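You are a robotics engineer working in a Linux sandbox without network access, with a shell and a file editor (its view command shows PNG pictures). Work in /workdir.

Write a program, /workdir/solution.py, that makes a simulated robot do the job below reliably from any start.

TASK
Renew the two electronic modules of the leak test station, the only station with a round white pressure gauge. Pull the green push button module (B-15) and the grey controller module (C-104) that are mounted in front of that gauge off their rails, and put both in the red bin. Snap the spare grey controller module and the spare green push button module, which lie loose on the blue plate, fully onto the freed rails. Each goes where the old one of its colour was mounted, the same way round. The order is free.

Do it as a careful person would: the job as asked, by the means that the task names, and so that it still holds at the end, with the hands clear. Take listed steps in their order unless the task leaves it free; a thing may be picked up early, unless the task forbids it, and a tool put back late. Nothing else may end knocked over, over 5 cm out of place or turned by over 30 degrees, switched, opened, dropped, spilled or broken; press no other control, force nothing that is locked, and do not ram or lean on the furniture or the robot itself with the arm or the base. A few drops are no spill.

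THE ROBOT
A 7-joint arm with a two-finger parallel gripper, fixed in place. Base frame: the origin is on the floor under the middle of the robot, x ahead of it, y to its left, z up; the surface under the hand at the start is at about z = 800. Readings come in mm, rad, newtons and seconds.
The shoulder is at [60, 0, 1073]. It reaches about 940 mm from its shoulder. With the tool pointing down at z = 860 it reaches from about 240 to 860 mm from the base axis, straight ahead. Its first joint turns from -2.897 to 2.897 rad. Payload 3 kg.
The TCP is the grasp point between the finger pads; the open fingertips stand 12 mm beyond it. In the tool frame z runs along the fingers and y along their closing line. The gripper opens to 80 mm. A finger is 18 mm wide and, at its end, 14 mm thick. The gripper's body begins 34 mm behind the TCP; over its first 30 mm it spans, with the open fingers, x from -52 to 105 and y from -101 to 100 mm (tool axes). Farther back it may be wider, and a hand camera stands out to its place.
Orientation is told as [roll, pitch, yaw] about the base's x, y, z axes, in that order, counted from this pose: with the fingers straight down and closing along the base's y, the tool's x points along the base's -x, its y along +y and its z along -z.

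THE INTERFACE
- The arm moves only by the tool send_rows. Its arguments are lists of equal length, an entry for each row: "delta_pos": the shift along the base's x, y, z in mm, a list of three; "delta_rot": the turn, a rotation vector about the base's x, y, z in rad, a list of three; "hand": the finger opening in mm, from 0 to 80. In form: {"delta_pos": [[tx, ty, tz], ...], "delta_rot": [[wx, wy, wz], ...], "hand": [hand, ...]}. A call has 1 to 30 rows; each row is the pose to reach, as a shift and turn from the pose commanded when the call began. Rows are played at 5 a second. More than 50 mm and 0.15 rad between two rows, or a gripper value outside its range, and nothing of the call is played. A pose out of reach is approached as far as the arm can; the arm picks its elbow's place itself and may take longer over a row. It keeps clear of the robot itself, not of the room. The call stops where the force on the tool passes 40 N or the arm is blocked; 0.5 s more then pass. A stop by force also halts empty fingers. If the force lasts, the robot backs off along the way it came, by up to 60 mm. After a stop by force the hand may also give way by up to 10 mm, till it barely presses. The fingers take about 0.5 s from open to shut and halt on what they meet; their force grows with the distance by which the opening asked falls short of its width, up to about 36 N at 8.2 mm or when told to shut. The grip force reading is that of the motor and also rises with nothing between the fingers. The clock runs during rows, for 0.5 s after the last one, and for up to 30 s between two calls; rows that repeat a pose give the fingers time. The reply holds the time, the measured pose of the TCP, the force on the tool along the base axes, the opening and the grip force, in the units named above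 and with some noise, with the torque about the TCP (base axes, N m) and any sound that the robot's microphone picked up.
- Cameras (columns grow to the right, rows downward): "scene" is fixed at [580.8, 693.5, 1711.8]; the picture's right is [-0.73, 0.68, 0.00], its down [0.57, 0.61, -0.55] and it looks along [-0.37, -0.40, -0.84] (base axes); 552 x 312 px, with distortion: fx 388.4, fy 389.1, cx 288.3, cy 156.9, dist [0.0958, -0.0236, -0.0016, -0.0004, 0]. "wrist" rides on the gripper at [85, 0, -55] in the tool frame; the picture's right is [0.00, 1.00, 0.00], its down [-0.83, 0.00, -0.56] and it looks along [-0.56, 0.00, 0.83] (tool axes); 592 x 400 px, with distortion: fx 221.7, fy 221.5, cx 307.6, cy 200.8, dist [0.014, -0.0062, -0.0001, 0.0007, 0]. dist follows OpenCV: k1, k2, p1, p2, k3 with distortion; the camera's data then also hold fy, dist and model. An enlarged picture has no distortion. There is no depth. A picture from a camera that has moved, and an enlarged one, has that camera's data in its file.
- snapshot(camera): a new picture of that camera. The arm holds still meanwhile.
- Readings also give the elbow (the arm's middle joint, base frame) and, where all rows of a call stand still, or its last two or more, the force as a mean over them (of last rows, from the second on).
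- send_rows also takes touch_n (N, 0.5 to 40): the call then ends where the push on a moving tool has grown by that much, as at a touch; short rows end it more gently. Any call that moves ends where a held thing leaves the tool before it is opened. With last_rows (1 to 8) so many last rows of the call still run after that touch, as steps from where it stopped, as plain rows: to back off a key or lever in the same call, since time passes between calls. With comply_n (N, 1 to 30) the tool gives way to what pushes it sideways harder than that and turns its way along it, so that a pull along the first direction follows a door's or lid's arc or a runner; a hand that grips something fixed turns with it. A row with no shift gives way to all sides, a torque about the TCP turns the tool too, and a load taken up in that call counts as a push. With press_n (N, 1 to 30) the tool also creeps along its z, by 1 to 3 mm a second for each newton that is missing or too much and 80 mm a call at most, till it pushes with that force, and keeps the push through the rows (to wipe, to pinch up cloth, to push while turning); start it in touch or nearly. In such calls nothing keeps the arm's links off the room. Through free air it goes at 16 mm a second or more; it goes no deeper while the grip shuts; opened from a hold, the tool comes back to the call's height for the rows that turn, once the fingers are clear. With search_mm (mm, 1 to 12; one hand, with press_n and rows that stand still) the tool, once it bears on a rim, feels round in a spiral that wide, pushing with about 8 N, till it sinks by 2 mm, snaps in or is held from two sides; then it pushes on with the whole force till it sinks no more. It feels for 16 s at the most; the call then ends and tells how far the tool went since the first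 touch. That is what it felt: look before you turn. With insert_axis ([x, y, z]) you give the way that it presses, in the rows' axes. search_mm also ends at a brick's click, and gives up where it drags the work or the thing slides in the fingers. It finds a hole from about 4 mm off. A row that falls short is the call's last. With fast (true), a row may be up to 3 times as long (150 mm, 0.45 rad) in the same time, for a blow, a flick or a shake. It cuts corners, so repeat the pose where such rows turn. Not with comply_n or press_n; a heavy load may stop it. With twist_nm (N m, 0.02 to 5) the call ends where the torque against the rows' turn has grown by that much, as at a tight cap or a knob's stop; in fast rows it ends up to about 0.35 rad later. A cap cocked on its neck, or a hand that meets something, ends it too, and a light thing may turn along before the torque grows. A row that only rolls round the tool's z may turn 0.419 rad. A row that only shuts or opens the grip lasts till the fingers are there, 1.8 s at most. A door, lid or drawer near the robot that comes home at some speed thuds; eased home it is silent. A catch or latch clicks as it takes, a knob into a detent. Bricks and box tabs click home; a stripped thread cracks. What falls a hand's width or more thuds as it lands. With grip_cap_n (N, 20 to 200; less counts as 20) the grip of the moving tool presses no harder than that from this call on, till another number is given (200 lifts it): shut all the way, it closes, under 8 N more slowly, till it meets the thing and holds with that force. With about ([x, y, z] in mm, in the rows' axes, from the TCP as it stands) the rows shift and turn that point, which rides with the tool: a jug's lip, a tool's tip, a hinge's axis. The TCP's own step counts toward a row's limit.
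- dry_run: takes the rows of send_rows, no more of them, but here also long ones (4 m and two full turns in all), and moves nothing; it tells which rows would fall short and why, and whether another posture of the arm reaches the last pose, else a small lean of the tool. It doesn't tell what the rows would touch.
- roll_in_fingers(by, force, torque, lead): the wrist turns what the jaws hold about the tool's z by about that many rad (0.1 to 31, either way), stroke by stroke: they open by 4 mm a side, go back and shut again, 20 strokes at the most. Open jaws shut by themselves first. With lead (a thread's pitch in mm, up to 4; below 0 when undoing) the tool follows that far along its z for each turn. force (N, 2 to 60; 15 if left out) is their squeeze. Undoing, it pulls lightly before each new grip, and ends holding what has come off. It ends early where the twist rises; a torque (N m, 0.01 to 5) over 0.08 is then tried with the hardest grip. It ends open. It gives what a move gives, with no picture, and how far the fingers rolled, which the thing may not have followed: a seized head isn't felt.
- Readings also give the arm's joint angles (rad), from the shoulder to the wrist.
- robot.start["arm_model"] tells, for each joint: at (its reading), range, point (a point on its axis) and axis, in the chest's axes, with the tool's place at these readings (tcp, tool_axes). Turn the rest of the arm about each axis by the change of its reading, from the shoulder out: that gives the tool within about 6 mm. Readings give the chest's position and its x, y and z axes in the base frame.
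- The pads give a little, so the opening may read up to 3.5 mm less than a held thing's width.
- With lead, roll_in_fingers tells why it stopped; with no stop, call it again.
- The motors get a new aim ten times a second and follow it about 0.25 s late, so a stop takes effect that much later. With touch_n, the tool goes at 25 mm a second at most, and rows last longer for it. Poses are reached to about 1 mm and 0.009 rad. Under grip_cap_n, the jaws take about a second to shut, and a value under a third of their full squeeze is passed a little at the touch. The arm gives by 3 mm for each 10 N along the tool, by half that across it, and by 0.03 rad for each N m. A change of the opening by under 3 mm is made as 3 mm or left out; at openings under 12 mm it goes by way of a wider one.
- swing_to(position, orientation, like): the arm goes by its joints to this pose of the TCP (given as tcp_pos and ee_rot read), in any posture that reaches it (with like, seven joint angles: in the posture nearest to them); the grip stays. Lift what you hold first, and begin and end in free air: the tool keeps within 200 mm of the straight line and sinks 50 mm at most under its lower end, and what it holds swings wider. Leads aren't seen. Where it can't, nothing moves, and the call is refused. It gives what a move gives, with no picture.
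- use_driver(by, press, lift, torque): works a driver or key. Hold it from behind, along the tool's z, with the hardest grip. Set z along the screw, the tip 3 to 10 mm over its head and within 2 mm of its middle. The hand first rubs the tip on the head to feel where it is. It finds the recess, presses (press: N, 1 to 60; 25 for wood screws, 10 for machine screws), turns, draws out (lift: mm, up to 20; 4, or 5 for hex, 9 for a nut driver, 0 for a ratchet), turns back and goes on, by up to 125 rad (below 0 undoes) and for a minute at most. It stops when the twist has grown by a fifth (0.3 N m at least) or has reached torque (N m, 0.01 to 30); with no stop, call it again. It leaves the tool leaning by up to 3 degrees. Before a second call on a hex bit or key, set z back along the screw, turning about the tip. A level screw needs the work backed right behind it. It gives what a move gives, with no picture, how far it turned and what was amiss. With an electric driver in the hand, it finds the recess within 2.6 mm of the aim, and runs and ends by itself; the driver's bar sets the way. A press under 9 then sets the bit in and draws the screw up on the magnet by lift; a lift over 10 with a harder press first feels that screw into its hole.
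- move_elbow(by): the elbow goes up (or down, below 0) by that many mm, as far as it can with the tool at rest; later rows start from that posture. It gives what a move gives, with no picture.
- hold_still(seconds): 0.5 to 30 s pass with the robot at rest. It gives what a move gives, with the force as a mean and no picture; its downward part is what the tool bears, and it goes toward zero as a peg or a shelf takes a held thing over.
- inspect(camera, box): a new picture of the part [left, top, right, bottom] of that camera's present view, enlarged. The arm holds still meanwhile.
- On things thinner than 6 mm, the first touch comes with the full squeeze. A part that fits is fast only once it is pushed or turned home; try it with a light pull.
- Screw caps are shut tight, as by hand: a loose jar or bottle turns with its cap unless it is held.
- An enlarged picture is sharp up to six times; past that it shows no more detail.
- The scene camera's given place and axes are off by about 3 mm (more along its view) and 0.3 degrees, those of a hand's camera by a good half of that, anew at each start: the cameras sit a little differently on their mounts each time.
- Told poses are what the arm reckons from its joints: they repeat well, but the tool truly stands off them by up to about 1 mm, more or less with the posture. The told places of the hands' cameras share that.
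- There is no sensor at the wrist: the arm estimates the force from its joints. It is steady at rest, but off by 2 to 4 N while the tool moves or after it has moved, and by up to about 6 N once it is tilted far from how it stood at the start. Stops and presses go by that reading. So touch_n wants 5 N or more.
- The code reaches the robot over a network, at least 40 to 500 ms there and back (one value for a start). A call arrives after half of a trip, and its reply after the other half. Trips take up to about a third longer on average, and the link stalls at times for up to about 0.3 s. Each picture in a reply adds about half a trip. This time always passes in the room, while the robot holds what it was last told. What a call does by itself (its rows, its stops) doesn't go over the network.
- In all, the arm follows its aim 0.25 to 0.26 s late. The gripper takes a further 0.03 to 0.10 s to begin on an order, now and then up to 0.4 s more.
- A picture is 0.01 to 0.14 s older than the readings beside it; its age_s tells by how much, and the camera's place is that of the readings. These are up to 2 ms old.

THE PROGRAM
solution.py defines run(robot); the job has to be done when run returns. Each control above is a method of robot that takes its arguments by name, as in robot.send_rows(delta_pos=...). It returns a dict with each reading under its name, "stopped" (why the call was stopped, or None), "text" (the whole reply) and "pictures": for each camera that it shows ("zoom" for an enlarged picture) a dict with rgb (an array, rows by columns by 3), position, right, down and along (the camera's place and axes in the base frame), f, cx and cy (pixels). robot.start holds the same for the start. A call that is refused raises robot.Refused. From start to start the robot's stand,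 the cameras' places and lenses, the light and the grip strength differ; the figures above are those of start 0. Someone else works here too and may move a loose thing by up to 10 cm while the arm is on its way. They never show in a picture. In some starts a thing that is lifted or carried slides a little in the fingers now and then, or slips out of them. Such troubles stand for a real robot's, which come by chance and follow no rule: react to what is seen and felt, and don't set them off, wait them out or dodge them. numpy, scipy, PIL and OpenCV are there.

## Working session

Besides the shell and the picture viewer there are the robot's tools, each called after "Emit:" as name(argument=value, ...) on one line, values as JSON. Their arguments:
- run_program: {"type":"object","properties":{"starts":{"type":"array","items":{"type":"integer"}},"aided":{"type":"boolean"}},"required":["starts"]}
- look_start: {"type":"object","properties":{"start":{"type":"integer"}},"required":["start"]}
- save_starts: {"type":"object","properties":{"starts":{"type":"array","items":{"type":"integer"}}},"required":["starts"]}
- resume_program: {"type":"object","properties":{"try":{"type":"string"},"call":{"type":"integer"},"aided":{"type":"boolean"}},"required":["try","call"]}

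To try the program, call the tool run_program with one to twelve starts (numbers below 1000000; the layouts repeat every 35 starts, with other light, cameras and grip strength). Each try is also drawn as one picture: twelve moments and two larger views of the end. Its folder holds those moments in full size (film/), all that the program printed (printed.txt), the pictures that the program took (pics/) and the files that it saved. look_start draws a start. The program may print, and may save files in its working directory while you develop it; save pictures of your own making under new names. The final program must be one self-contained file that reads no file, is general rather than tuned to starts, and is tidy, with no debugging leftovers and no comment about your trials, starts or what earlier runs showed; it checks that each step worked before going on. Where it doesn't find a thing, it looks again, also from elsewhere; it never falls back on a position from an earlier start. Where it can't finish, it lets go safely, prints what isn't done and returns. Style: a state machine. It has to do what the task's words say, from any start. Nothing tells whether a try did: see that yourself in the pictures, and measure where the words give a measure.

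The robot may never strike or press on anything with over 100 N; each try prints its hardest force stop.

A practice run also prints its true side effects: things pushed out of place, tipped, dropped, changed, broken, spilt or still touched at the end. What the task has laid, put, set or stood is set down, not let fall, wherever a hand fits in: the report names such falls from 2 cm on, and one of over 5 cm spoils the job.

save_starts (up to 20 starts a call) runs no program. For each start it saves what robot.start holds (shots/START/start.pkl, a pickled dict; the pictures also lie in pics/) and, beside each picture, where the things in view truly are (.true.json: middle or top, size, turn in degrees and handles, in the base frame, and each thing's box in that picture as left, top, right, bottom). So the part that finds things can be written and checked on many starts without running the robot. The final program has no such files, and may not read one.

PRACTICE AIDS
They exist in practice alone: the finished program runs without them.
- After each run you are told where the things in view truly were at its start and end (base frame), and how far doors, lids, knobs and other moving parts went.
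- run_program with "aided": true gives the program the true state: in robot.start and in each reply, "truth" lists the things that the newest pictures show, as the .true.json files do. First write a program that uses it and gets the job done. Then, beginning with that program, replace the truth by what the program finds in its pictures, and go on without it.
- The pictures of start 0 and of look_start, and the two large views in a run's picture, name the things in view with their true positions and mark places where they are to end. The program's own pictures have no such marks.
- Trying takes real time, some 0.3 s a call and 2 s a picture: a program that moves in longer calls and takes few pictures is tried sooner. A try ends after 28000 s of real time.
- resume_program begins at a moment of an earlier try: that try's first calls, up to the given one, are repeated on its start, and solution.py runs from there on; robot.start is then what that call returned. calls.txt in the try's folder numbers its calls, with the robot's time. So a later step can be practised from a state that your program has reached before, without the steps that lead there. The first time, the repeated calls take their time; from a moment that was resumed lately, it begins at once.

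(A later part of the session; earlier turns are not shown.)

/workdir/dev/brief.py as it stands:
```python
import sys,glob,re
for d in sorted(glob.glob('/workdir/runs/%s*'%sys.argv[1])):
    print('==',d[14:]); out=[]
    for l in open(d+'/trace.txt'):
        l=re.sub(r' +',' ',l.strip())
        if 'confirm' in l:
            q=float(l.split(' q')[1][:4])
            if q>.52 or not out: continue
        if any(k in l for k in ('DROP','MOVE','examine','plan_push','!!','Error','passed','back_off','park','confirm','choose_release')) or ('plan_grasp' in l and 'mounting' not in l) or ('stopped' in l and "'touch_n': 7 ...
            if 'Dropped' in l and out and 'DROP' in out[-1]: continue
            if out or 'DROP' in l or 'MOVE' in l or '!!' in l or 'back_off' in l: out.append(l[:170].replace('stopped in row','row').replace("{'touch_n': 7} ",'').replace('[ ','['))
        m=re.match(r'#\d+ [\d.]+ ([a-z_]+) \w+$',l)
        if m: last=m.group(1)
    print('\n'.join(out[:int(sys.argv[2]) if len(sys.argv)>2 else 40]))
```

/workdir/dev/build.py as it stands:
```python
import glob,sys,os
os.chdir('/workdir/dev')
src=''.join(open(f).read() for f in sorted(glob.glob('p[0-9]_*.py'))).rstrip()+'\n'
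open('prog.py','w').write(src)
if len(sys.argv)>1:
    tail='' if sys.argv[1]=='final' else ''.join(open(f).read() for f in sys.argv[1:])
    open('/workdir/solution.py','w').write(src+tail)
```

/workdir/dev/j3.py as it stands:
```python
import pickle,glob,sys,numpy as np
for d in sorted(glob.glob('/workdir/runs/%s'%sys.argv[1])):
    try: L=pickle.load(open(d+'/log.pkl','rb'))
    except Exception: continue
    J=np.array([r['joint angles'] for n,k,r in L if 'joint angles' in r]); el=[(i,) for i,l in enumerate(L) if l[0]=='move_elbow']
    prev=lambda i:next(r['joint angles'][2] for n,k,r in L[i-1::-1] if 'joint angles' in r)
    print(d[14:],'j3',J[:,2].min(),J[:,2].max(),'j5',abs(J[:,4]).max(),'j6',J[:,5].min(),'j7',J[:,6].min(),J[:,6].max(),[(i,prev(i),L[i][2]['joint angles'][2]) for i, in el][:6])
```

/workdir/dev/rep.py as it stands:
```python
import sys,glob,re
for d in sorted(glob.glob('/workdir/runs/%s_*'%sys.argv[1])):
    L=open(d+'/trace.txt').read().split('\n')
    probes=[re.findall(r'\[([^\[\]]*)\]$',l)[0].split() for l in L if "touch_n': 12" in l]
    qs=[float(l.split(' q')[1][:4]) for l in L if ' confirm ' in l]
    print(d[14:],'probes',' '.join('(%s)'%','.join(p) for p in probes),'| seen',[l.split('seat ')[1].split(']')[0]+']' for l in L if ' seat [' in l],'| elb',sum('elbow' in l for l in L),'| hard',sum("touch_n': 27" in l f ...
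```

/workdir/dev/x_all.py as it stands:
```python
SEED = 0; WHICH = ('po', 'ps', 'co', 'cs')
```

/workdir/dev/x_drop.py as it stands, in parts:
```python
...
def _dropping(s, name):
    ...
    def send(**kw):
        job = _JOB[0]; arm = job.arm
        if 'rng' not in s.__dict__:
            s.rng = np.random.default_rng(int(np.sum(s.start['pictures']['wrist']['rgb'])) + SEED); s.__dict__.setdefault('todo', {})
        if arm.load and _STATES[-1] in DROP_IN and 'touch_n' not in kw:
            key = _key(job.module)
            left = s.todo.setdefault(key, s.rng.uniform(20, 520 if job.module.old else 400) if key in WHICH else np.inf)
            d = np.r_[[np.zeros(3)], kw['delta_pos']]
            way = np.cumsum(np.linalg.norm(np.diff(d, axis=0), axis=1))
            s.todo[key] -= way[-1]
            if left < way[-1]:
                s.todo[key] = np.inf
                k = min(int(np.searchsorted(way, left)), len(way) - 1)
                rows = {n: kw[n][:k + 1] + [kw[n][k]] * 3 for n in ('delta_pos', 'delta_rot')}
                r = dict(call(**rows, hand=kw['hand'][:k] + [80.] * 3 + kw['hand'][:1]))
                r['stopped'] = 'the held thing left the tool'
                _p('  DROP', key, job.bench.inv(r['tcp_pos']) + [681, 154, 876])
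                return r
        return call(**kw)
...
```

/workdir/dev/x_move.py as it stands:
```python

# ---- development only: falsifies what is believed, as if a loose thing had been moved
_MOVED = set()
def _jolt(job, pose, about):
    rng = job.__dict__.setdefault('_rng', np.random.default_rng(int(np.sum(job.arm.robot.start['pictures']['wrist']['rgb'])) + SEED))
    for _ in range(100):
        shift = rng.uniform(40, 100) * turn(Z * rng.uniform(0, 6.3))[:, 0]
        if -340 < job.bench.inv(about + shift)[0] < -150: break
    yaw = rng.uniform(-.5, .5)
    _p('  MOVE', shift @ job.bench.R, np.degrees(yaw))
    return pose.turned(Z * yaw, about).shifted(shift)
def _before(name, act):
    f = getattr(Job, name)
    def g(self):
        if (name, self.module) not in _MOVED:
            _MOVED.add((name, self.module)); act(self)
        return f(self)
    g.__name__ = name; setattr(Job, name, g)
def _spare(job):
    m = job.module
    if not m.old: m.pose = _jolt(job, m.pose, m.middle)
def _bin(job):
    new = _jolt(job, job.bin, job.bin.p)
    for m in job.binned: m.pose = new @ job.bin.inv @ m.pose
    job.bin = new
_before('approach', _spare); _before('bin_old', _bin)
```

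Emit:
run_program(starts=[2,7,10], aided=true)

```text
start 2: the program ran to its end; ended at 467 s after 186 calls; force stops 0; side effects: none; picture: runs/031_start2/film.png
truly, at the start (base frame, mm): push button module middle [692.0, 108.0, 901.0], turned -90.0 degrees; reject bin middle [425.0, -180.0, 862.0], turned 180.0 degrees; leak test controller rail middle [673.0, 200.0, 878.0], turned -90.0 degrees; controller module middle [667.0, 200.0, 917.0], turned -90.0 degrees; spare run switch middle [446.0, 165.0, 887.0], turned to 0.0 degrees (shut 0.0, open 70.0); controller module middle [447.0, 180.0, 841.0], turned -90.0 degrees; spare start button middle [441.0, 63.0, 843.0], slid to -0.0 (shut 0.0, open 3.0); spare stop button middle [441.0, 40.0, 843.0], slid to -0.0 (shut 0.0, open 3.0); leak test data plug middle [628.0, 248.0, 917.0], turned -90.0 degrees; leak test run switch middle [666.0, 185.0, 963.0], turned to 70.0 degrees (shut 0.0, open 70.0); push button module middle [450.0, 40.0, 825.0], turned -90.0 degrees; leak test data cable middle [589.0, 234.0, 847.0]; leak test start button middle [683.0, 131.0, 920.0], slid to -0.0 (shut 0.0, open 3.0); leak test stop button middle [683.0, 108.0, 920.0], slid to -0.0 (shut 0.0, open 3.0)
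truly, at the end (base frame, mm): push button module middle [403.0, -131.0, 829.0], turned -178.0 degrees; reject bin middle [425.0, -180.0, 862.0], turned 180.0 degrees; leak test controller rail middle [673.0, 200.0, 878.0], turned -90.0 degrees; controller module middle [425.0, -226.0, 845.0], turned -180.0 degrees; spare run switch middle [666.0, 185.0, 963.0], turned to 0.0 degrees (shut 0.0, open 70.0); leak test stop button middle [403.0, -123.0, 848.0], slid to -0.0 (shut 0.0, open 3.0); leak test start button middle [426.0, -122.0, 848.0], slid to -0.0 (shut 0.0, open 3.0); spare stop button middle [683.0, 108.0, 919.0], slid to -0.0 (shut 0.0, open 3.0); gauging data plug middle [668.0, -58.0, 917.0], turned -90.0 degrees; spare start button middle [683.0, 131.0, 919.0], slid to -0.0 (shut 0.0, open 3.0); leak test run switch middle [410.0, -225.0, 891.0], turned to 70.0 degrees (shut 0.0, open 70.0); leak test data plug middle [628.0, 248.0, 917.0], turned -90.0 degrees; gauging data cable middle [596.0, -45.0, 855.0]
truly, parts that move: spare run switch turns from 0 (shut) to 70 (open) degrees: 0 at the start, 0 to 0 on the way, 0 at the end; spare start button slides from 0 (shut) to 3 (open) mm: -0 at the start, -0 to -0 on the way, -0 at the end; spare stop button slides from 0 (shut) to 3 (open) mm: -0 at the start, -0 to -0 on the way, -0 at the end; leak test run switch turns from 0 (shut) to 70 (open) degrees: 70 at the start, 70 to 70 on the way, 70 at the end; leak test start button slides from 0 (shut) to 3 (open) mm: -0 at the start, -0 to -0 on the way, -0 at the end; leak test stop button slides from 0 (shut) to 3 (open) mm: -0 at the start, -0 to -0 on the way, -0 at the end; pressure knob turns from 0 (shut) to 270 (open) degrees: 225 at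 the start, 225 to 225 on the way, 225 at the end; gauging run switch turns from 0 (shut) to 70 (open) degrees: 70 at the start, 70 to 70 on the way, 70 at the end
Both modules are renewed.

start 7: the program ran to its end; ended at 484 s after 197 calls; force stops 0; side effects: none; picture: runs/031_start7/film.png
truly, at the start (base frame, mm): leak test button rail middle [380.0, 603.0, 878.0], turned -45.0 degrees; push button module middle [377.0, 601.0, 901.0], turned -45.0 degrees; reject bin middle [392.0, 209.0, 862.0], turned -135.0 degrees; controller module middle [295.0, 649.0, 917.0], turned -45.0 degrees; spare run switch middle [163.0, 467.0, 887.0], turned to 0.0 degrees (shut 0.0, open 70.0); controller module middle [153.0, 479.0, 841.0], turned -45.0 degrees
truly, at the end (base frame, mm): leak test button rail middle [380.0, 603.0, 878.0], turned -45.0 degrees; push button module middle [348.0, 220.0, 829.0], turned -131.0 degrees; reject bin middle [392.0, 209.0, 862.0], turned -135.0 degrees; leak test controller rail middle [299.0, 653.0, 878.0], turned -45.0 degrees; controller module middle [435.0, 164.0, 845.0], turned -135.0 degrees; spare run switch middle [304.0, 637.0, 963.0], turned to 0.0 degrees (shut 0.0, open 70.0); leak test stop button middle [342.0, 225.0, 848.0], slid to -0.0 (shut 0.0, open 3.0); leak test start button middle [357.0, 243.0, 848.0], slid to -0.0 (shut 0.0, open 3.0); spare stop button middle [371.0, 595.0, 920.0], slid to -0.0 (shut 0.0, open 3.0); gauging data plug middle [478.0, 467.0, 917.0], turned -45.0 degrees; spare start button middle [354.0, 611.0, 920.0], slid to -0.0 (shut 0.0, open 3.0); gauging data cable middle [418.0, 425.0, 855.0]; leak test data plug middle [233.0, 655.0, 917.0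], turned -45.0 degrees
truly, parts that move: spare run switch turns from 0 (shut) to 70 (open) degrees: 0 at the start, 0 to 0 on the way, 0 at the end; leak test run switch turns from 0 (shut) to 70 (open) degrees: 70 at the start, 70 to 70 on the way, 70 at the end; leak test start button slides from 0 (shut) to 3 (open) mm: -0 at the start, -0 to -0 on the way, -0 at the end; leak test stop button slides from 0 (shut) to 3 (open) mm: -0 at the start, -0 to -0 on the way, -0 at the end; pressure knob turns from 0 (shut) to 270 (open) degrees: 225 at the start, 225 to 225 on the way, 225 at the end; gauging run switch turns from 0 (shut) to 70 (open) degrees: 70 at the start, 70 to 70 on the way, 70 at the end; test ram slides from 0 (shut) to 36 (open) mm: -0 at the start, -0 to -0 on the way, -0 at the end; spare start button slides from 0 (shut) to 3 (open) mm: -0 at the start, -0 to -0 on the way, -0 at the end
Both modules are renewed.

start 10: the program ran to its end; ended at 429 s after 185 calls; force stops 0; side effects: none; picture: runs/031_start10/film.png
truly, at the start (base frame, mm): leak test button rail middle [695.0, 108.0, 878.0], turned -90.0 degrees; push button module middle [692.0, 108.0, 901.0], turned -90.0 degrees; reject bin middle [425.0, -180.0, 862.0], turned 180.0 degrees; leak test controller rail middle [673.0, 200.0, 878.0], turned -90.0 degrees; controller module middle [667.0, 200.0, 917.0], turned -90.0 degrees; gauging run switch middle [706.0, -121.0, 963.0], turned to 70.0 degrees (shut 0.0, open 70.0); gauging data plug middle [668.0, -58.0, 917.0], turned -90.0 degrees; gauging start button middle [706.0, -171.0, 920.0], slid to -0.0 (shut 0.0, open 3.0); gauging stop button middle [706.0, -194.0, 920.0], slid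 to -0.0 (shut 0.0, open 3.0); gauging data cable middle [596.0, -45.0, 855.0]; controller module middle [707.0, -106.0, 917.0], turned -90.0 degrees; spare stop button middle [441.0, 40.0, 843.0], slid to -0.0 (shut 0.0, open 3.0); light sensor stand middle [741.0, -298.0, 1021.0], turned -90.0 degrees; push button module middle [714.0, -194.0, 901.0], turned -90.0 degrees; spare start button middle [441.0, 63.0, 843.0], slid to -0.0 (shut 0.0, open 3.0); push button module middle [450.0, 40.0, 825.0], turned -90.0 degrees
truly, at the end (base frame, mm): push button module middle [402.0, -138.0, 829.0], turned -178.0 degrees; reject bin middle [425.0, -180.0, 862.0], turned 180.0 degrees; leak test controller rail middle [673.0, 200.0, 878.0], turned -90.0 degrees; controller module middle [422.0, -237.0, 845.0], turned -178.0 degrees; spare run switch middle [667.0, 185.0, 963.0], turned to 0.0 degrees (shut 0.0, open 70.0); leak test stop button middle [402.0, -130.0, 848.0], slid to -0.0 (shut 0.0, open 3.0); leak test start button middle [425.0, -129.0, 848.0], slid to -0.0 (shut 0.0, open 3.0); spare stop button middle [683.0, 108.0, 919.0], slid to -0.0 (shut 0.0, open 3.0); gauging data plug middle [668.0, -58.0, 917.0], turned -90.0 degrees; spare start button middle [683.0, 131.0, 919.0], slid to -0.0 (shut 0.0, open 3.0); leak test data plug middle [628.0, 248.0, 917.0], turned -90.0 degrees; gauging data cable middle [596.0, -45.0, 855.0]
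truly, parts that move: gauging run switch turns from 0 (shut) to 70 (open) degrees: 70 at the start, 70 to 70 on the way, 70 at the end; gauging start button slides from 0 (shut) to 3 (open) mm: -0 at the start, -0 to -0 on the way, -0 at the end; gauging stop button slides from 0 (shut) to 3 (open) mm: -0 at the start, -0 to -0 on the way, -0 at the end; spare stop button slides from 0 (shut) to 3 (open) mm: -0 at the start, -0 to -0 on the way, -0 at the end; spare start button slides from 0 (shut) to 3 (open) mm: -0 at the start, -0 to -0 on the way, -0 at the end; leak test run switch turns from 0 (shut) to 70 (open) degrees: 70 at the start, 70 to 70 on the way, 70 at the end; leak test start button slides from 0 (shut) to 3 (open) mm: -0 at the start, -0 to -0 on the way, -0 at the end; leak test stop button slides from 0 (shut) to 3 (open) mm: -0 at the start, -0 to -0 on the way, -0 at the end
Both modules are renewed.
```

```bash
cd /workdir/dev && python3 brief.py 031 14 | cut -c1-150; python3 rep.py 031;  python3 j3.py '031*'
```

```text
== 031_start10
MOVE [49.5 -79.9 0. ] 8.482469231472727
#31 choose_release [-26.8 47.3 48.3][6.3 18.9 0. ] 2s
#34 confirm [469.6 -274.3 853.1] up[0 0 10] x[10 2 0] q0.15 0s
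#38 confirm [423.7 -189.7 869.3] up[0 0 10] x[-10 0 0] q0.38 0s
#39 confirm [432.5 -184.6 848.8] up[0 0 10] x[-4 9 0] q0.28 0s
#40 choose_release [-26.9 39.4 48. ][6.3 18.9 -0. ] 2s
MOVE [47.7 20.6 0. ] -27.772280347076958
#56 confirm [496.3 61.5 825.4] up[0 0 10] x[9 -5 0] q0.13 0s
#69 examine [447.3 40.3 833. ] -> [451.1 39.8 821.1] up[0 0 10] x[10 0 0] 22s
MOVE [71. -45.3 0. ] -14.493845780540925
#114 choose_release [2.2 -43.7 77.1][-18.9 6.3 0. ] 13s
#118 confirm [502.7 -221. 856.7] up[0 0 10] x[10 -3 0] q0.20 0s
#122 choose_release [2.3 -43.6 77.1][-18.9 6.3 0. ] 14s
MOVE [-36.7 21.5 0. ] -21.502827700798512
== 031_start2
MOVE [-54.5 -29.9 0. ] 2.1298212409499038
#35 choose_release [-26.8 47.4 49.1][6.3 18.9 -0. ] 2s
#39 confirm [365.3 -206.2 862.7] up[0 0 10] x[10 0 0] q0.39 0s
#43 choose_release [-26.8 47.4 49.1][6.3 18.9 -0. ] 2s
MOVE [-18.9 38. 0. ] -12.224470527297354
#59 confirm [433.1 75.3 828.6] up[1 0 10] x[10 -2 1] q0.16 0s
#71 examine [451.3 40.5 824.8] -> [450.2 39.8 824.5] up[0 0 10] x[10 0 0] 22s
MOVE [-21.3 -96.3 0. ] 18.01432301207136
#116 choose_release [2.2 -35.7 76.9][-18.9 6.3 -0. ] 12s
#119 confirm [403. -277. 861.1] up[0 0 10] x[10 3 0] q0.20 0s
#123 choose_release [2.4 -35.6 77.1][-18.9 6.3 -0. ] 13s
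MOVE [52.7 39.6 0. ] 9.687239453332163
#139 confirm [505.6 219.3 850.5] up[1 0 10] x[10 2 1] q0.11 0s
#151 examine [443. 180.8 851.8] -> [447.5 180. 842.5] up[0 0 10] x[10 0 0] 15s
== 031_start7
MOVE [38.6 -29.9 0. ] 7.56543551848079
#40 choose_release [-26.1 47.5 49. ][6.3 18.9 -0. ] 2s
#43 confirm [451.5 -202.3 864.2] up[0 0 10] x[10 2 0] q0.39 0s
#47 confirm [421.9 -177.1 865.8] up[0 0 10] x[-10 0 0] q0.49 0s
#48 confirm [470.1 -182.1 841. ] up[0 0 10] x[1 -10 0] q0.31 0s
#49 confirm [430.3 -183.2 844.9] up[0 0 10] x[-4 9 0] q0.31 0s
#50 choose_release [-26.2 39.6 48.3][6.3 18.9 0. ] 2s
MOVE [70.7 12.4 0. ] 7.856815935084167
#66 confirm [517.9 52.5 823.5] up[0 0 10] x[10 1 0] q0.20 0s
#78 examine [448.9 41.3 825.1] -> [450.6 40.6 822.7] up[0 0 10] x[10 0 0] 22s
MOVE [-3.5 -86.9 0. ] 24.019855202009342
#123 choose_release [1.9 -43.5 76.5][-18.9 6.3 0. ] 14s
#127 confirm [424.8 -263. 862.2] up[0 0 10] x[9 4 0] q0.34 0s
#131 confirm [422. -193.5 866.5] up[0 0 10] x[-10 0 0] q0.45 0s
031_start10 probes (0.2,0.3,3.4) (0.4,-0.,4.1) | seen ['[ 0.6 -0.  -0.5]', '[ 1.  -0.8 -0.2]'] | elb 2 | hard 0 | lowq [0.15, 0.61, 0.38, 0.28, 0.13, 0.61, 0.2, 0.12, 0.6] | see_fail 0 []
031_start2 probes (-0.4,-0.1,3.5) (-0.1,-0.4,3.4) | seen ['[ 0.1 -0.  -0.7]', '[-0.  -0.3 -0.7]'] | elb 3 | hard 0 | lowq [0.39, 0.16, 0.2, 0.11, 0.61] | see_fail 0 []
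031_start7 probes (0.1,0.4,3.) (0.9,-0.7,3.2) | seen ['[ 0.   0.1 -0. ]', '[ 0.3 -0.4 -1.1]'] | elb 4 | hard 0 | lowq [0.6, 0.47, 0.31, 0.28, 0.39, 0.6, 0.49, 0.31, 0.31, 0.57, 0.2, 0.59, 0.34, 0.61, 0.45, 0.33, 0.34, 0.2, 0.6] | see_fail 0 []
031_start10 j3 -0.403 0.468 j5 0.709 j6 0.286 j7 -1.496 0.93 [(66, 0.468, 0.372), (147, 0.452, 0.239)]
031_start2 j3 -0.698 0.534 j5 0.702 j6 0.284 j7 -1.6 0.848 [(22, -0.51, -0.511), (37, -0.698, -0.267), (148, 0.534, 0.401)]
031_start7 j3 -1.162 0.579 j5 0.698 j6 0.344 j7 -1.459 1.857 [(7, -1.162, -1.162), (10, -1.162, -1.162), (125, -0.583, -0.349), (159, 0.579, 0.579)]
```

```bash
cd /workdir/dev && head -32 ../runs/031_start7/trace.txt | cut -c1-150; grep -h "confirm \[ *42[3-7]\.[0-9]* *-1[78]" ../runs/0[23]*/trace.txt | grep "x\[10" | sed 's/.* q//' | cut -c1-4 | sort | uniq -c | tr '\n' ';'
```

```text
#0 0 find_station None
  #5 find_gauge [ 424.9  783.1 1031.4] cam [ 83.8   0.3 -54.7] 2s
    #7 elbow -1.162 -1.162
  #9 confirm [375.4 599.1 876.6][ 0.   0.  45.2] q0.75 0s
    #10 elbow 0 -1.162
  #12 confirm [294.7 649.  875.7][ 0.   0.  45.2] q0.80 0s
#12 10.9 find_loose_things None
    #15 swing [1.248, 0.077, -0.087, 1.562, 0.003, 1.508, 0.091] 32.0 None
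  #19 confirm [ 424.2 -177.8  864.3] up[ 0  0 10] x[10  0  0] q0.60 0s
  #20 confirm [ 422.4 -177.1  865.7] up[ 0  0 10] x[-10   0   0] q0.47 0s
  #21 confirm [ 430.9 -183.5  843.4] up[ 0  0 10] x[-4  9  0] q0.31 0s
  #22 confirm [ 477.8 -191.1  842.1] up[ 0  0 10] x[-7 -7  0] q0.28 0s
  #24 confirm [449.5  41.  825. ] up[ 0  0 10] x[10  0  0] q0.76 0s
  #26 confirm [447.4 180.8 843. ] up[ 0  0 10] x[10  0  0] q0.80 0s
#26 34.0 choose_task None
  #26 plan_grasp po mounting 0s
#26 34.0 approach po
  #28 confirm [693.5 107.9 900.9] up[ 0  0 10] x[10  0  0] q0.81 0s
  #30 confirm [693.6 108.4 901.3] up[ 0  0 10] x[10  0  0] q0.77 0s
#30 71.2 grip po
#36 81.2 lift po
  #37 see_load True [-0.  -9.7 27.8][0.5 0.  0.2] 4s
    #38 87.6 [383.  594.  920.9] F [-1.4 -1.7 -2.2] w 70.6 {}  ['heard: pop'] 
  MOVE [ 38.6 -29.9   0. ] 7.56543551848079
#38 87.6 bin_old po
  #40 choose_release [-26.1  47.5  49. ][ 6.3 18.9 -0. ] 2s
  #42 see_load True [-0.1 -9.6 27.5][-0.1  0.   0.2] 4s
  #43 confirm [ 451.5 -202.3  864.2] up[ 0  0 10] x[10  2  0] q0.39 0s
  #46 confirm [ 423.9 -178.4  863.9] up[ 0  0 10] x[10  0  0] q0.60 0s
  #47 confirm [ 421.9 -177.1  865.8] up[ 0  0 10] x[-10   0   0] q0.49 0s
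  #48 confirm [ 470.1 -182.1  841. ] up[ 0  0 10] x[  1 -10   0] q0.31 0s
  #49 confirm [ 430.3 -183.2  844.9] up[ 0  0 10] x[-4  9  0] q0.31 0s
      2 0.57;      2 0.58;     16 0.59;     16 0.60;      9 0.61;      7 0.62;      8 0.63;      4 0.64;      2 0.65;      2 0.67;      3 0.70;      1 0.73;      1 0.77;
```

```bash
cd /workdir/dev && sed -i "s/s.rng.uniform(20, 520 if job.module.old else 400)/s.rng.uniform(*(SPAN or (20, 520 if job.module.old else 400)))/" x_drop.py && echo "SEED = 1; WHICH = ('po', 'ps', 'co', 'cs'); SPAN = (10, 190)" > x_all.py && python3 build.py x_log.py x_drop.py x_all.py
```

```text
(no output)
```

Emit:
run_program(starts=[18,19,20,21], aided=true)

```text
start 18: the program ran to its end; ended at 897 s after 371 calls; force stops 0; side effects: none; picture: runs/032_start18/film.png
truly, at the start (base frame, mm): leak test button rail middle [695.0, 108.0, 878.0], turned -90.0 degrees; push button module middle [692.0, 108.0, 901.0], turned -90.0 degrees; reject bin middle [425.0, -180.0, 862.0], turned 180.0 degrees; leak test controller rail middle [673.0, 200.0, 878.0], turned -90.0 degrees; controller module middle [667.0, 200.0, 917.0], turned -90.0 degrees; gauging run switch middle [706.0, -121.0, 963.0], turned to 70.0 degrees (shut 0.0, open 70.0); gauging stop button middle [706.0, -194.0, 920.0], slid to -0.0 (shut 0.0, open 3.0); gauging start button middle [706.0, -171.0, 920.0], slid to -0.0 (shut 0.0, open 3.0); gauging data plug middle [668.0, -58.0, 917.0], turned -90.0 degrees; controller module middle [707.0, -106.0, 917.0], turned -90.0 degrees; light sensor stand middle [741.0, -298.0, 1021.0], turned -90.0 degrees; push button module middle [714.0, -194.0, 901.0], turned -90.0 degrees; gauging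 data cable middle [596.0, -45.0, 855.0]; spare stop button middle [441.0, 40.0, 843.0], slid to -0.0 (shut 0.0, open 3.0); spare start button middle [441.0, 63.0, 843.0], slid to -0.0 (shut 0.0, open 3.0); push button module middle [450.0, 40.0, 825.0], turned -90.0 degrees
truly, at the end (base frame, mm): push button module middle [401.0, -121.0, 829.0], turned -178.0 degrees; reject bin middle [425.0, -180.0, 862.0], turned 180.0 degrees; leak test controller rail middle [673.0, 200.0, 878.0], turned -90.0 degrees; controller module middle [415.0, -204.0, 845.0], turned 180.0 degrees; spare run switch middle [666.0, 184.0, 963.0], turned to 0.0 degrees (shut 0.0, open 70.0); leak test stop button middle [401.0, -113.0, 848.0], slid to -0.0 (shut 0.0, open 3.0); leak test start button middle [424.0, -112.0, 848.0], slid to -0.0 (shut 0.0, open 3.0); leak test run switch middle [400.0, -203.0, 891.0], turned to 70.0 degrees (shut 0.0, open 70.0); spare stop button middle [683.0, 108.0, 919.0], slid to -0.0 (shut 0.0, open 3.0); gauging data plug middle [668.0, -58.0, 917.0], turned -90.0 degrees; spare start button middle [683.0, 131.0, 919.0], slid to -0.0 (shut 0.0, open 3.0); leak test data plug middle [628.0, 248.0, 917.0], turned -90.0 degrees; gauging data cable middle [596.0, -45.0, 855.0]
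truly, parts that move: gauging run switch turns from 0 (shut) to 70 (open) degrees: 70 at the start, 70 to 70 on the way, 70 at the end; gauging stop button slides from 0 (shut) to 3 (open) mm: -0 at the start, -0 to -0 on the way, -0 at the end; gauging start button slides from 0 (shut) to 3 (open) mm: -0 at the start, -0 to -0 on the way, -0 at the end; spare stop button slides from 0 (shut) to 3 (open) mm: -0 at the start, -0 to -0 on the way, -0 at the end; spare start button slides from 0 (shut) to 3 (open) mm: -0 at the start, -0 to -0 on the way, -0 at the end; leak test run switch turns from 0 (shut) to 70 (open) degrees: 70 at the start, 70 to 70 on the way, 70 at the end; leak test start button slides from 0 (shut) to 3 (open) mm: -0 at the start, -0 to -0 on the way, -0 at the end; leak test stop button slides from 0 (shut) to 3 (open) mm: -0 at the start, -0 to -0 on the way, -0 at the end
The old push button module slipped out of the fingers.
The spare push button module slipped out of the fingers.
The old controller module slipped out of the fingers.
The spare controller module slipped out of the fingers.
Both modules are renewed.

start 19: the program ran to its end; ended at 704 s after 277 calls; force stops 0; side effects: none; picture: runs/032_start19/film.png
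truly, at the start (base frame, mm): push button module middle [377.0, 601.0, 901.0], turned -45.0 degrees; reject bin middle [392.0, 209.0, 862.0], turned -135.0 degrees; leak test controller rail middle [298.0, 653.0, 878.0], turned -45.0 degrees; controller module middle [294.0, 649.0, 917.0], turned -45.0 degrees; gauging data plug middle [478.0, 467.0, 917.0], turned -45.0 degrees; gauging run switch middle [549.0, 450.0, 963.0], turned to 70.0 degrees (shut 0.0, open 70.0); spare stop button middle [248.0, 376.0, 843.0], slid to -0.0 (shut 0.0, open 3.0); gauging data cable middle [418.0, 425.0, 855.0]; spare run switch middle [163.0, 467.0, 887.0], turned to 0.0 degrees (shut 0.0, open 70.0); leak test run switch middle [304.0, 638.0, 963.0], turned to 70.0 degrees (shut 0.0, open 70.0); spare start button middle [232.0, 392.0, 843.0], slid to -0.0 (shut 0.0, open 3.0); leak test stop button middle [371.0, 595.0, 920.0], slid to -0.0 (shut 0.0, open 3.0); leak test start button middle [355.0, 611.0, 920.0], slid to -0.0 (shut 0.0, open 3.0); push button module middle [254.0, 382.0, 825.0], turned -45.0 degrees; controller module middle [539.0, 461.0, 917.0], turned -45.0 degrees; gauging start button middle [585.0, 414.0, 920.0], slid to -0.0 (shut 0.0, open 3.0)
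truly, at the end (base frame, mm): push button module middle [340.0, 230.0, 829.0], turned -134.0 degrees; reject bin middle [392.0, 209.0, 862.0], turned -135.0 degrees; leak test controller rail middle [298.0, 653.0, 878.0], turned -45.0 degrees; controller module middle [423.0, 192.0, 845.0], turned 45.0 degrees; spare run switch middle [304.0, 638.0, 963.0], turned to 0.0 degrees (shut 0.0, open 70.0); leak test stop button middle [334.0, 236.0, 848.0], slid to -0.0 (shut 0.0, open 3.0); leak test start button middle [350.0, 252.0, 848.0], slid to -0.0 (shut 0.0, open 3.0); spare stop button middle [370.0, 595.0, 919.0], slid to -0.0 (shut 0.0, open 3.0); leak test run switch middle [434.0, 202.0, 891.0], turned to 70.0 degrees (shut 0.0, open 70.0); gauging data plug middle [478.0, 467.0, 917.0], turned -45.0 degrees; spare start button middle [354.0, 612.0, 919.0], slid to -0.0 (shut 0.0, open 3.0); leak test data plug middle [233.0, 655.0, 917.0], turned -45.0 degrees; gauging data cable middle [418.0, 425.0, 855.0]
truly, parts that move: gauging run switch turns from 0 (shut) to 70 (open) degrees: 70 at the start, 70 to 70 on the way, 70 at the end; spare stop button slides from 0 (shut) to 3 (open) mm: -0 at the start, -0 to -0 on the way, -0 at the end; spare run switch turns from 0 (shut) to 70 (open) degrees: 0 at the start, 0 to 0 on the way, 0 at the end; leak test run switch turns from 0 (shut) to 70 (open) degrees: 70 at the start, 70 to 70 on the way, 70 at the end; spare start button slides from 0 (shut) to 3 (open) mm: -0 at the start, -0 to -0 on the way, -0 at the end; leak test stop button slides from 0 (shut) to 3 (open) mm: -0 at the start, -0 to -0 on the way, -0 at the end; leak test start button slides from 0 (shut) to 3 (open) mm: -0 at the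 start, -0 to -0 on the way, -0 at the end; gauging start button slides from 0 (shut) to 3 (open) mm: -0 at the start, -0 to -0 on the way, -0 at the end
The old push button module slipped out of the fingers.
The spare push button module slipped out of the fingers.
The old controller module slipped out of the fingers.
The spare controller module slipped out of the fingers.
Both modules are renewed.

start 20: the program ran to its end; ended at 696 s after 255 calls; force stops 0; side effects: none; picture: runs/032_start20/film.png
truly, at the start (base frame, mm): push button module middle [342.0, 636.0, 901.0], turned -45.0 degrees; reject bin middle [357.0, 244.0, 862.0], turned -135.0 degrees; leak test controller rail middle [263.0, 688.0, 878.0], turned -45.0 degrees; controller module middle [259.0, 684.0, 917.0], turned -45.0 degrees; gauging data plug middle [443.0, 502.0, 917.0], turned -45.0 degrees; gauging run switch middle [514.0, 485.0, 963.0], turned to 70.0 degrees (shut 0.0, open 70.0); spare run switch middle [128.0, 503.0, 887.0], turned to 0.0 degrees (shut 0.0, open 70.0); leak test run switch middle [269.0, 673.0, 963.0], turned to 70.0 degrees (shut 0.0, open 70.0); spare stop button middle [213.0, 411.0, 843.0], slid to -0.0 (shut 0.0, open 3.0); spare start button middle [196.0, 427.0, 843.0], slid to -0.0 (shut 0.0, open 3.0); leak test stop button middle [336.0, 630.0, 920.0], slid to -0.0 (shut 0.0, open 3.0); gauging data cable middle [383.0, 460.0, 855.0]; leak test start button middle [319.0, 646.0, 920.0], slid to -0.0 (shut 0.0, open 3.0); controller module middle [504.0, 496.0, 917.0], turned -45.0 degrees; push button module middle [219.0, 417.0, 825.0], turned -45.0 degrees; gauging start button middle [549.0, 449.0, 920.0],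 slid to -0.0 (shut 0.0, open 3.0)
truly, at the end (base frame, mm): push button module middle [298.0, 268.0, 829.0], turned -136.0 degrees; reject bin middle [357.0, 244.0, 862.0], turned -135.0 degrees; leak test controller rail middle [263.0, 688.0, 878.0], turned -45.0 degrees; controller module middle [367.0, 232.0, 845.0], turned -135.0 degrees; spare run switch middle [268.0, 674.0, 963.0], turned to 0.0 degrees (shut 0.0, open 70.0); leak test stop button middle [292.0, 274.0, 848.0], slid to -0.0 (shut 0.0, open 3.0); leak test start button middle [309.0, 290.0, 848.0], slid to -0.0 (shut 0.0, open 3.0); leak test run switch middle [355.0, 222.0, 891.0], turned to 70.0 degrees (shut 0.0, open 70.0); spare stop button middle [335.0, 631.0, 919.0], slid to -0.0 (shut 0.0, open 3.0); gauging data plug middle [443.0, 502.0, 917.0], turned -45.0 degrees; spare start button middle [319.0, 647.0, 919.0], slid to -0.0 (shut 0.0, open 3.0); leak test data plug middle [198.0, 690.0, 917.0], turned -45.0 degrees; gauging data cable middle [383.0, 460.0, 855.0]
truly, parts that move: gauging run switch turns from 0 (shut) to 70 (open) degrees: 70 at the start, 70 to 70 on the way, 70 at the end; spare run switch turns from 0 (shut) to 70 (open) degrees: 0 at the start, 0 to 0 on the way, 0 at the end; leak test run switch turns from 0 (shut) to 70 (open) degrees: 70 at the start, 70 to 70 on the way, 70 at the end; spare stop button slides from 0 (shut) to 3 (open) mm: -0 at the start, -0 to -0 on the way, -0 at the end; spare start button slides from 0 (shut) to 3 (open) mm: -0 at the start, -0 to -0 on the way, -0 at the end; leak test stop button slides from 0 (shut) to 3 (open) mm: -0 at the start, -0 to -0 on the way, -0 at the end; leak test start button slides from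 0 (shut) to 3 (open) mm: -0 at the start, -0 to -0 on the way, -0 at the end; gauging start button slides from 0 (shut) to 3 (open) mm: -0 at the start, -0 to -0 on the way, -0 at the end
The old push button module slipped out of the fingers.
The old push button module slipped out of the fingers.
The spare push button module slipped out of the fingers.
The old controller module slipped out of the fingers.
The spare controller module slipped out of the fingers.
Both modules are renewed.

start 21: the program ran to its end; ended at 788 s after 284 calls; force stops 0; side effects: none; picture: runs/032_start21/film.png
truly, at the start (base frame, mm): push button module middle [692.0, 108.0, 901.0], turned -90.0 degrees; reject bin middle [425.0, -180.0, 862.0], turned -180.0 degrees; controller module middle [667.0, 200.0, 917.0], turned -90.0 degrees; spare run switch middle [446.0, 165.0, 887.0], turned to 0.0 degrees (shut 0.0, open 70.0); controller module middle [447.0, 180.0, 841.0], turned -90.0 degrees
truly, at the end (base frame, mm): push button module middle [402.0, -131.0, 829.0], turned -178.0 degrees; reject bin middle [425.0, -180.0, 862.0], turned 180.0 degrees; leak test controller rail middle [673.0, 201.0, 878.0], turned -90.0 degrees; controller module middle [425.0, -206.0, 845.0], turned -179.0 degrees; spare run switch middle [667.0, 186.0, 963.0], turned to 0.0 degrees (shut 0.0, open 70.0); leak test stop button middle [401.0, -122.0, 848.0], slid to -0.0 (shut 0.0, open 3.0); leak test start button middle [424.0, -121.0, 848.0], slid to -0.0 (shut 0.0, open 3.0); leak test run switch middle [410.0, -205.0, 891.0], turned to 70.0 degrees (shut 0.0, open 70.0); spare stop button middle [683.0, 108.0, 919.0], slid to -0.0 (shut 0.0, open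 3.0); gauging data plug middle [668.0, -58.0, 917.0], turned -90.0 degrees; spare start button middle [683.0, 131.0, 919.0], slid to -0.0 (shut 0.0, open 3.0); leak test data plug middle [628.0, 248.0, 917.0], turned -90.0 degrees; gauging data cable middle [596.0, -45.0, 855.0]
truly, parts that move: spare run switch turns from 0 (shut) to 70 (open) degrees: 0 at the start, 0 to 0 on the way, 0 at the end; leak test run switch turns from 0 (shut) to 70 (open) degrees: 70 at the start, 70 to 70 on the way, 70 at the end; leak test start button slides from 0 (shut) to 3 (open) mm: -0 at the start, -0 to -0 on the way, -0 at the end; leak test stop button slides from 0 (shut) to 3 (open) mm: -0 at the start, -0 to -0 on the way, -0 at the end; pressure knob turns from 0 (shut) to 270 (open) degrees: 225 at the start, 225 to 225 on the way, 225 at the end; gauging run switch turns from 0 (shut) to 70 (open) degrees: 70 at the start, 70 to 70 on the way, 70 at the end; test ram slides from 0 (shut) to 36 (open) mm: -0 at the start, -0 to -0 on the way, -0 at the end; spare start button slides from 0 (shut) to 3 (open) mm: -0 at the start, -0 to -0 on the way, -0 at the end
The old push button module slipped out of the fingers.
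The spare push button module slipped out of the fingers.
The old controller module slipped out of the fingers.
The spare controller module slipped out of the fingers.
Both modules are renewed.
```

```bash
cd /workdir/dev; python3 brief.py 032 40 | grep -v choose_release | cut -c1-130; python3 rep.py 032 | cut -c1-400
```

```text
== 032_start18
DROP po [691. 98.2 982.2]
#43 examine [689.6 108.3 908.1] -> [691.1 108.2 905. ] up[0 0 10] x[10 0 0] 24s
#56 see_load False [0.1 -9.9 27.7][0.1 0. 0.1] 4s
#61 see_load False [0.1 -9.9 27.7][0.1 0. 0.1] 5s
DROP ps [449.5 30. 982.3]
#99 examine [433.7 44.4 841.8] -> [440.5 45.2 825.4] up[0 0 10] x[10 0 0] 22s
DROP co [669. 200.3 999.1]
#155 examine [566. 281. 944.9] -> None 52s
#159 examine [605.9 51. 944.9] -> None 34s
#163 examine [664.1 202.1 926.4] -> [666.7 201.3 923.5] up[0 0 10] x[10 0 0] 15s
DROP cs [449.4 179.6 916. ]
#217 examine [466.4 179.7 817.1] -> [446.4 179.3 842.7] up[0 0 10] x[10 0 0] 16s
#314 800.8 park_spare cs
== 032_start19
DROP po [691.8 98.3 982.9]
#45 examine [689.7 108.3 915. ] -> [692. 107.6 904.9] up[0 0 10] x[10 0 0] 24s
DROP ps [450.1 29.2 948.1]
#99 examine [458.4 21.3 824.1] -> [458.3 21.8 824.7] up[0 0 10] x[9 4 0] 22s
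#102 plan_grasp ps w71 c0.16 tool [458.5 21.3 826.1] up[2 0 -10] x[-4 9 2] lay [440.4 44.8 824.1] up[0 0 10] x[10 0 0] 1s
DROP co [645.3 200.4 1020.2]
#182 examine [669.2 197.6 919.8] -> [667.8 199.3 924.4] up[0 0 10] x[10 0 0] 15s
DROP cs [487.5 182.8 1019.2]
#240 examine [460.2 185.2 859.5] -> [469.1 185.9 842.7] up[0 0 10] x[10 0 0] 14s
== 032_start20
DROP po [617.3 84.9 983.7]
#46 examine [603.8 56.3 907.8] -> [607.7 55.7 900. ] up[0 0 10] x[10 0 0] 23s
!! Dropped()
#82 examine [403.5 -123.1 824.9] -> [399.9 -121.7 830.7] up[0 0 10] x[0 -10 0] 27s
DROP ps [449.2 29.9 878.2]
#108 examine [453. 41.2 816.2] -> [447.3 39. 826.2] up[0 0 10] x[10 0 0] 25s
DROP co [620.7 200.3 1018.6]
#164 examine [606.9 31.7 944.8] -> None 32s
#168 examine [622.9 213.9 944.7] -> [632.7 199.2 927.4] up[-1 0 10] x[10 0 -1] 15s
#180 see_load False [0.3 -0.3 66.4][0.1 0. 0.4] 2s
#185 see_load False [0.3 -0.3 66.4][0.1 0. 0.4] 2s
DROP cs [486.5 184. 1020. ]
#221 examine [446.2 181. 852. ] -> [450.2 181.5 843.8] up[0 0 10] x[10 0 0] 16s
== 032_start21
DROP po [691.6 97.5 940.6]
#46 examine [694.4 107.3 900.5] -> [691.4 106.9 905.9] up[0 0 10] x[10 0 0] 25s
DROP ps [449.1 29.3 912.8]
#100 examine [458.6 34.7 832.4] -> [461.6 34.1 823.3] up[0 0 10] x[10 3 0] 30s
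#103 plan_grasp ps w71 c0.16 tool [461.8 33.6 824.7] up[2 0 -10] x[-3 9 2] lay [438.4 47.9 823.3] up[0 0 10] x[10 0 0] 1s
DROP co [670. 200.7 977.9]
#183 examine [606.2 59.3 918.4] -> None 40s
#187 examine [615.7 106.2 889.6] -> None 32s
#195 examine [674. 217.7 910.9] -> [666.6 200.2 923.4] up[0 0 10] x[10 0 0] 17s
DROP cs [450.2 180. 985.2]
#249 examine [459.9 179.9 825.3] -> [447.1 178.3 842.1] up[0 0 10] x[10 0 0] 17s
032_start18 probes (-0.3,0.4,3.6) (0.2,-0.2,5.3) (0.4,-1.5,5.2) (0.4,0.8,5.1) (1.2,0.3,5.2) (-0.4,0.1,5.3) (0.3,-1.8,5.2) (0.1,1.8,5.4) (1.,-1.,5.3) (-0.7,-1.,5.3) (1.7,0.6,5.1) (0.5,1.1,5.) (2.5,-0.4,5.1) (-1.9,-0.1,5.2) (-0.3,-0.1,5.3) (0.2,-1.,5.1) (1.2,1.1,4.) | seen ['[ 0.2  0.6 -0.3]', '[ 1.3  1.5 -0.6]'] | elb 3 | hard 0 | lowq [0.61] | see_fail 2 ['!! Dropped()', '!! Dropped()', '!! Droppe
032_start19 probes (-0.1,0.6,3.) (0.6,-0.2,4.) | seen ['[ 0.2  0.8 -0.7]', '[-0.3 -0.4 -0.7]'] | elb 4 | hard 0 | lowq [0.61, 0.45, 0.32, 0.61] | see_fail 0 ['!! Dropped()', '!! Dropped()', '!! Dropped()', '!! Dropped()']
032_start20 probes (-0.3,0.5,3.9) (0.1,0.3,3.5) | seen ['[-0.   0.8 -0.9]', '[ 0.3  0.8 -0.8]'] | elb 0 | hard 0 | lowq [] | see_fail 2 ['!! Dropped()', '!! Dropped()', '!! Dropped()', '!! Dropped()', '!! Dropped()']
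032_start21 probes (-0.,0.7,3.2) (0.2,-0.,3.4) | seen ['[-0.   0.4 -0.8]', '[-0.7 -1.  -0.4]'] | elb 4 | hard 0 | lowq [0.61, 0.35, 0.27, 0.61] | see_fail 0 ['!! Dropped()', '!! Dropped()', '!! Dropped()', '!! Dropped()']
```

```bash
cd /workdir/dev && grep -n "see_load\|lift\|confirm" ../runs/032_start18/trace.txt | sed -n '1,50p' | cut -c1-120
```

```text
3:  #7 confirm [691.7 107.6 876.8][ 0.   0.  -0.1] q0.75 0s
4:  #9 confirm [670.4 200.  876. ][ 0.   0.  -0.1] q0.81 0s
6:  #13 confirm [ 425.8 -178.6  865.2] up[ 0  0 10] x[10  0  0] q0.63 0s
7:  #15 confirm [450.8  39.6 825.6] up[ 0  0 10] x[10  0  0] q0.76 0s
8:  #17 confirm [448.2 179.3 843.5] up[ 0  0 10] x[10  0  0] q0.83 0s
12:  #19 confirm [691.6 108.1 900.1] up[ 0  0 10] x[10  0  0] q0.85 0s
13:  #21 confirm [691.4 108.1 900.2] up[ 0  0 10] x[10  0  0] q0.81 0s
15:#27 73.0 lift po
16:  #28 see_load True [  0.2 -10.   28.1][0.1 0.4 0.4] 0s
22:  #35 confirm [ 425.4 -179.7  865.8] up[ 0  0 10] x[10  0  0] q0.62 0s
23:  #36 confirm [450.6  38.5 825.8] up[ 0  0 10] x[10  0  0] q0.76 0s
24:  #37 confirm [448.2 178.1 843.8] up[ 0  0 10] x[10  0  0] q0.84 0s
30:  #47 confirm [691.1 108.4 904.5] up[ 0  0 10] x[10  0  0] q0.82 0s
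31:  #49 confirm [691.1 108.3 904.5] up[ 0  0 10] x[10  0  0] q0.79 0s
33:#55 170.4 lift po
34:  #56 see_load False [ 0.1 -9.9 27.7][0.1 0.  0.1] 4s
37:  #61 see_load False [ 0.1 -9.9 27.7][0.1 0.  0.1] 5s
38:  #62 confirm [ 424.2 -179.3  864.8] up[ 0  0 10] x[10  0  0] q0.68 0s
41:  #72 confirm [ 402.  -121.9  828.8] up[ 0  0 10] x[  0 -10   0] q0.68 0s
45:  #75 confirm [449.7  39.4 824.1] up[ 0  0 10] x[10  0  0] q0.86 0s
46:  #77 confirm [449.7  39.7 824.1] up[ 0  0 10] x[10  0  0] q0.83 0s
48:#83 233.5 lift ps
49:  #84 see_load True [ 0.2 -9.6 28.2][-0.  0. -0.] 0s
55:  #91 confirm [ 425.6 -179.4  865.4] up[ 0  0 10] x[10  0  0] q0.62 0s
56:  #92 confirm [448.2 178.8 842.8] up[ 0  0 10] x[10  0  0] q0.83 0s
62:  #102 confirm [440.7  45.  824. ] up[ 0  0 10] x[10  0  0] q0.86 0s
63:  #104 confirm [440.4  45.2 824. ] up[ 0  0 10] x[10  0  0] q0.82 0s
65:#110 327.6 lift ps
66:  #111 see_load True [  0.2 -10.3  28.1][-0.2 -0.1 -0.2] 0s
68:  #114 see_load True [  0.2 -10.3  28.1][-0.2 -0.1 -0.2] 0s
69:  #119 see_load True [  0.1 -10.3  28.1][-0.4 -0.1 -0.2] 0s
72:  #125 see_load True [  0.1 -10.3  28.1][-0.3 -0.1 -0.2] 0s
76:  #130 confirm [691.6 108.8 900.3] up[ 0  0 10] x[10  0  0] q0.86 seat [ 0.2  0.6 -0.3] 0s
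80:  #132 confirm [666.8 200.3 918.9] up[ 0  0 10] x[10  0  0] q0.80 0s
81:  #134 confirm [666.5 200.2 919. ] up[ 0  0 10] x[10  0  0] q0.78 0s
83:#140 380.3 lift co
84:  #141 see_load True [ 0.6  0.2 66. ][ 0.4 -0.   0.4] 2s
90:  #148 confirm [ 425.8 -179.3  865.2] up[ 0  0 10] x[10  0  0] q0.63 0s
91:  #149 confirm [448.6 178.6 843.7] up[ 0  0 10] x[10  0  0] q0.83 0s
98:  #166 confirm [666.4 201.6 923.3] up[ 0  0 10] x[10  0  0] q0.81 0s
99:  #168 confirm [666.4 201.8 923.4] up[ 0  0 10] x[10  0  0] q0.83 0s
101:#174 541.4 lift co
102:  #175 see_load True [ 0.3  0.6 65.5][ 0.2 -0.2  0.3] 0s
105:  #180 see_load True [ 0.3  0.5 65.7][ 0.4 -0.2  0.3] 3s
106:  #181 confirm [ 425.1 -180.6  864.2] up[ 0  0 10] x[10  0  0] q0.71 0s
109:  #191 confirm [ 416.6 -204.1  845.5] up[ 0  0 10] x[  0 -10   0] q0.90 0s
113:  #194 confirm [447.  179.4 842.5] up[ 0  0 10] x[10  0  0] q0.85 0s
114:  #196 confirm [446.9 179.7 842.4] up[ 0  0 10] x[10  0  0] q0.85 0s
116:#202 600.8 lift cs
117:  #203 see_load True [ 0.3  0.1 65.6][-0.1  0.3 -0.1] 0s
```

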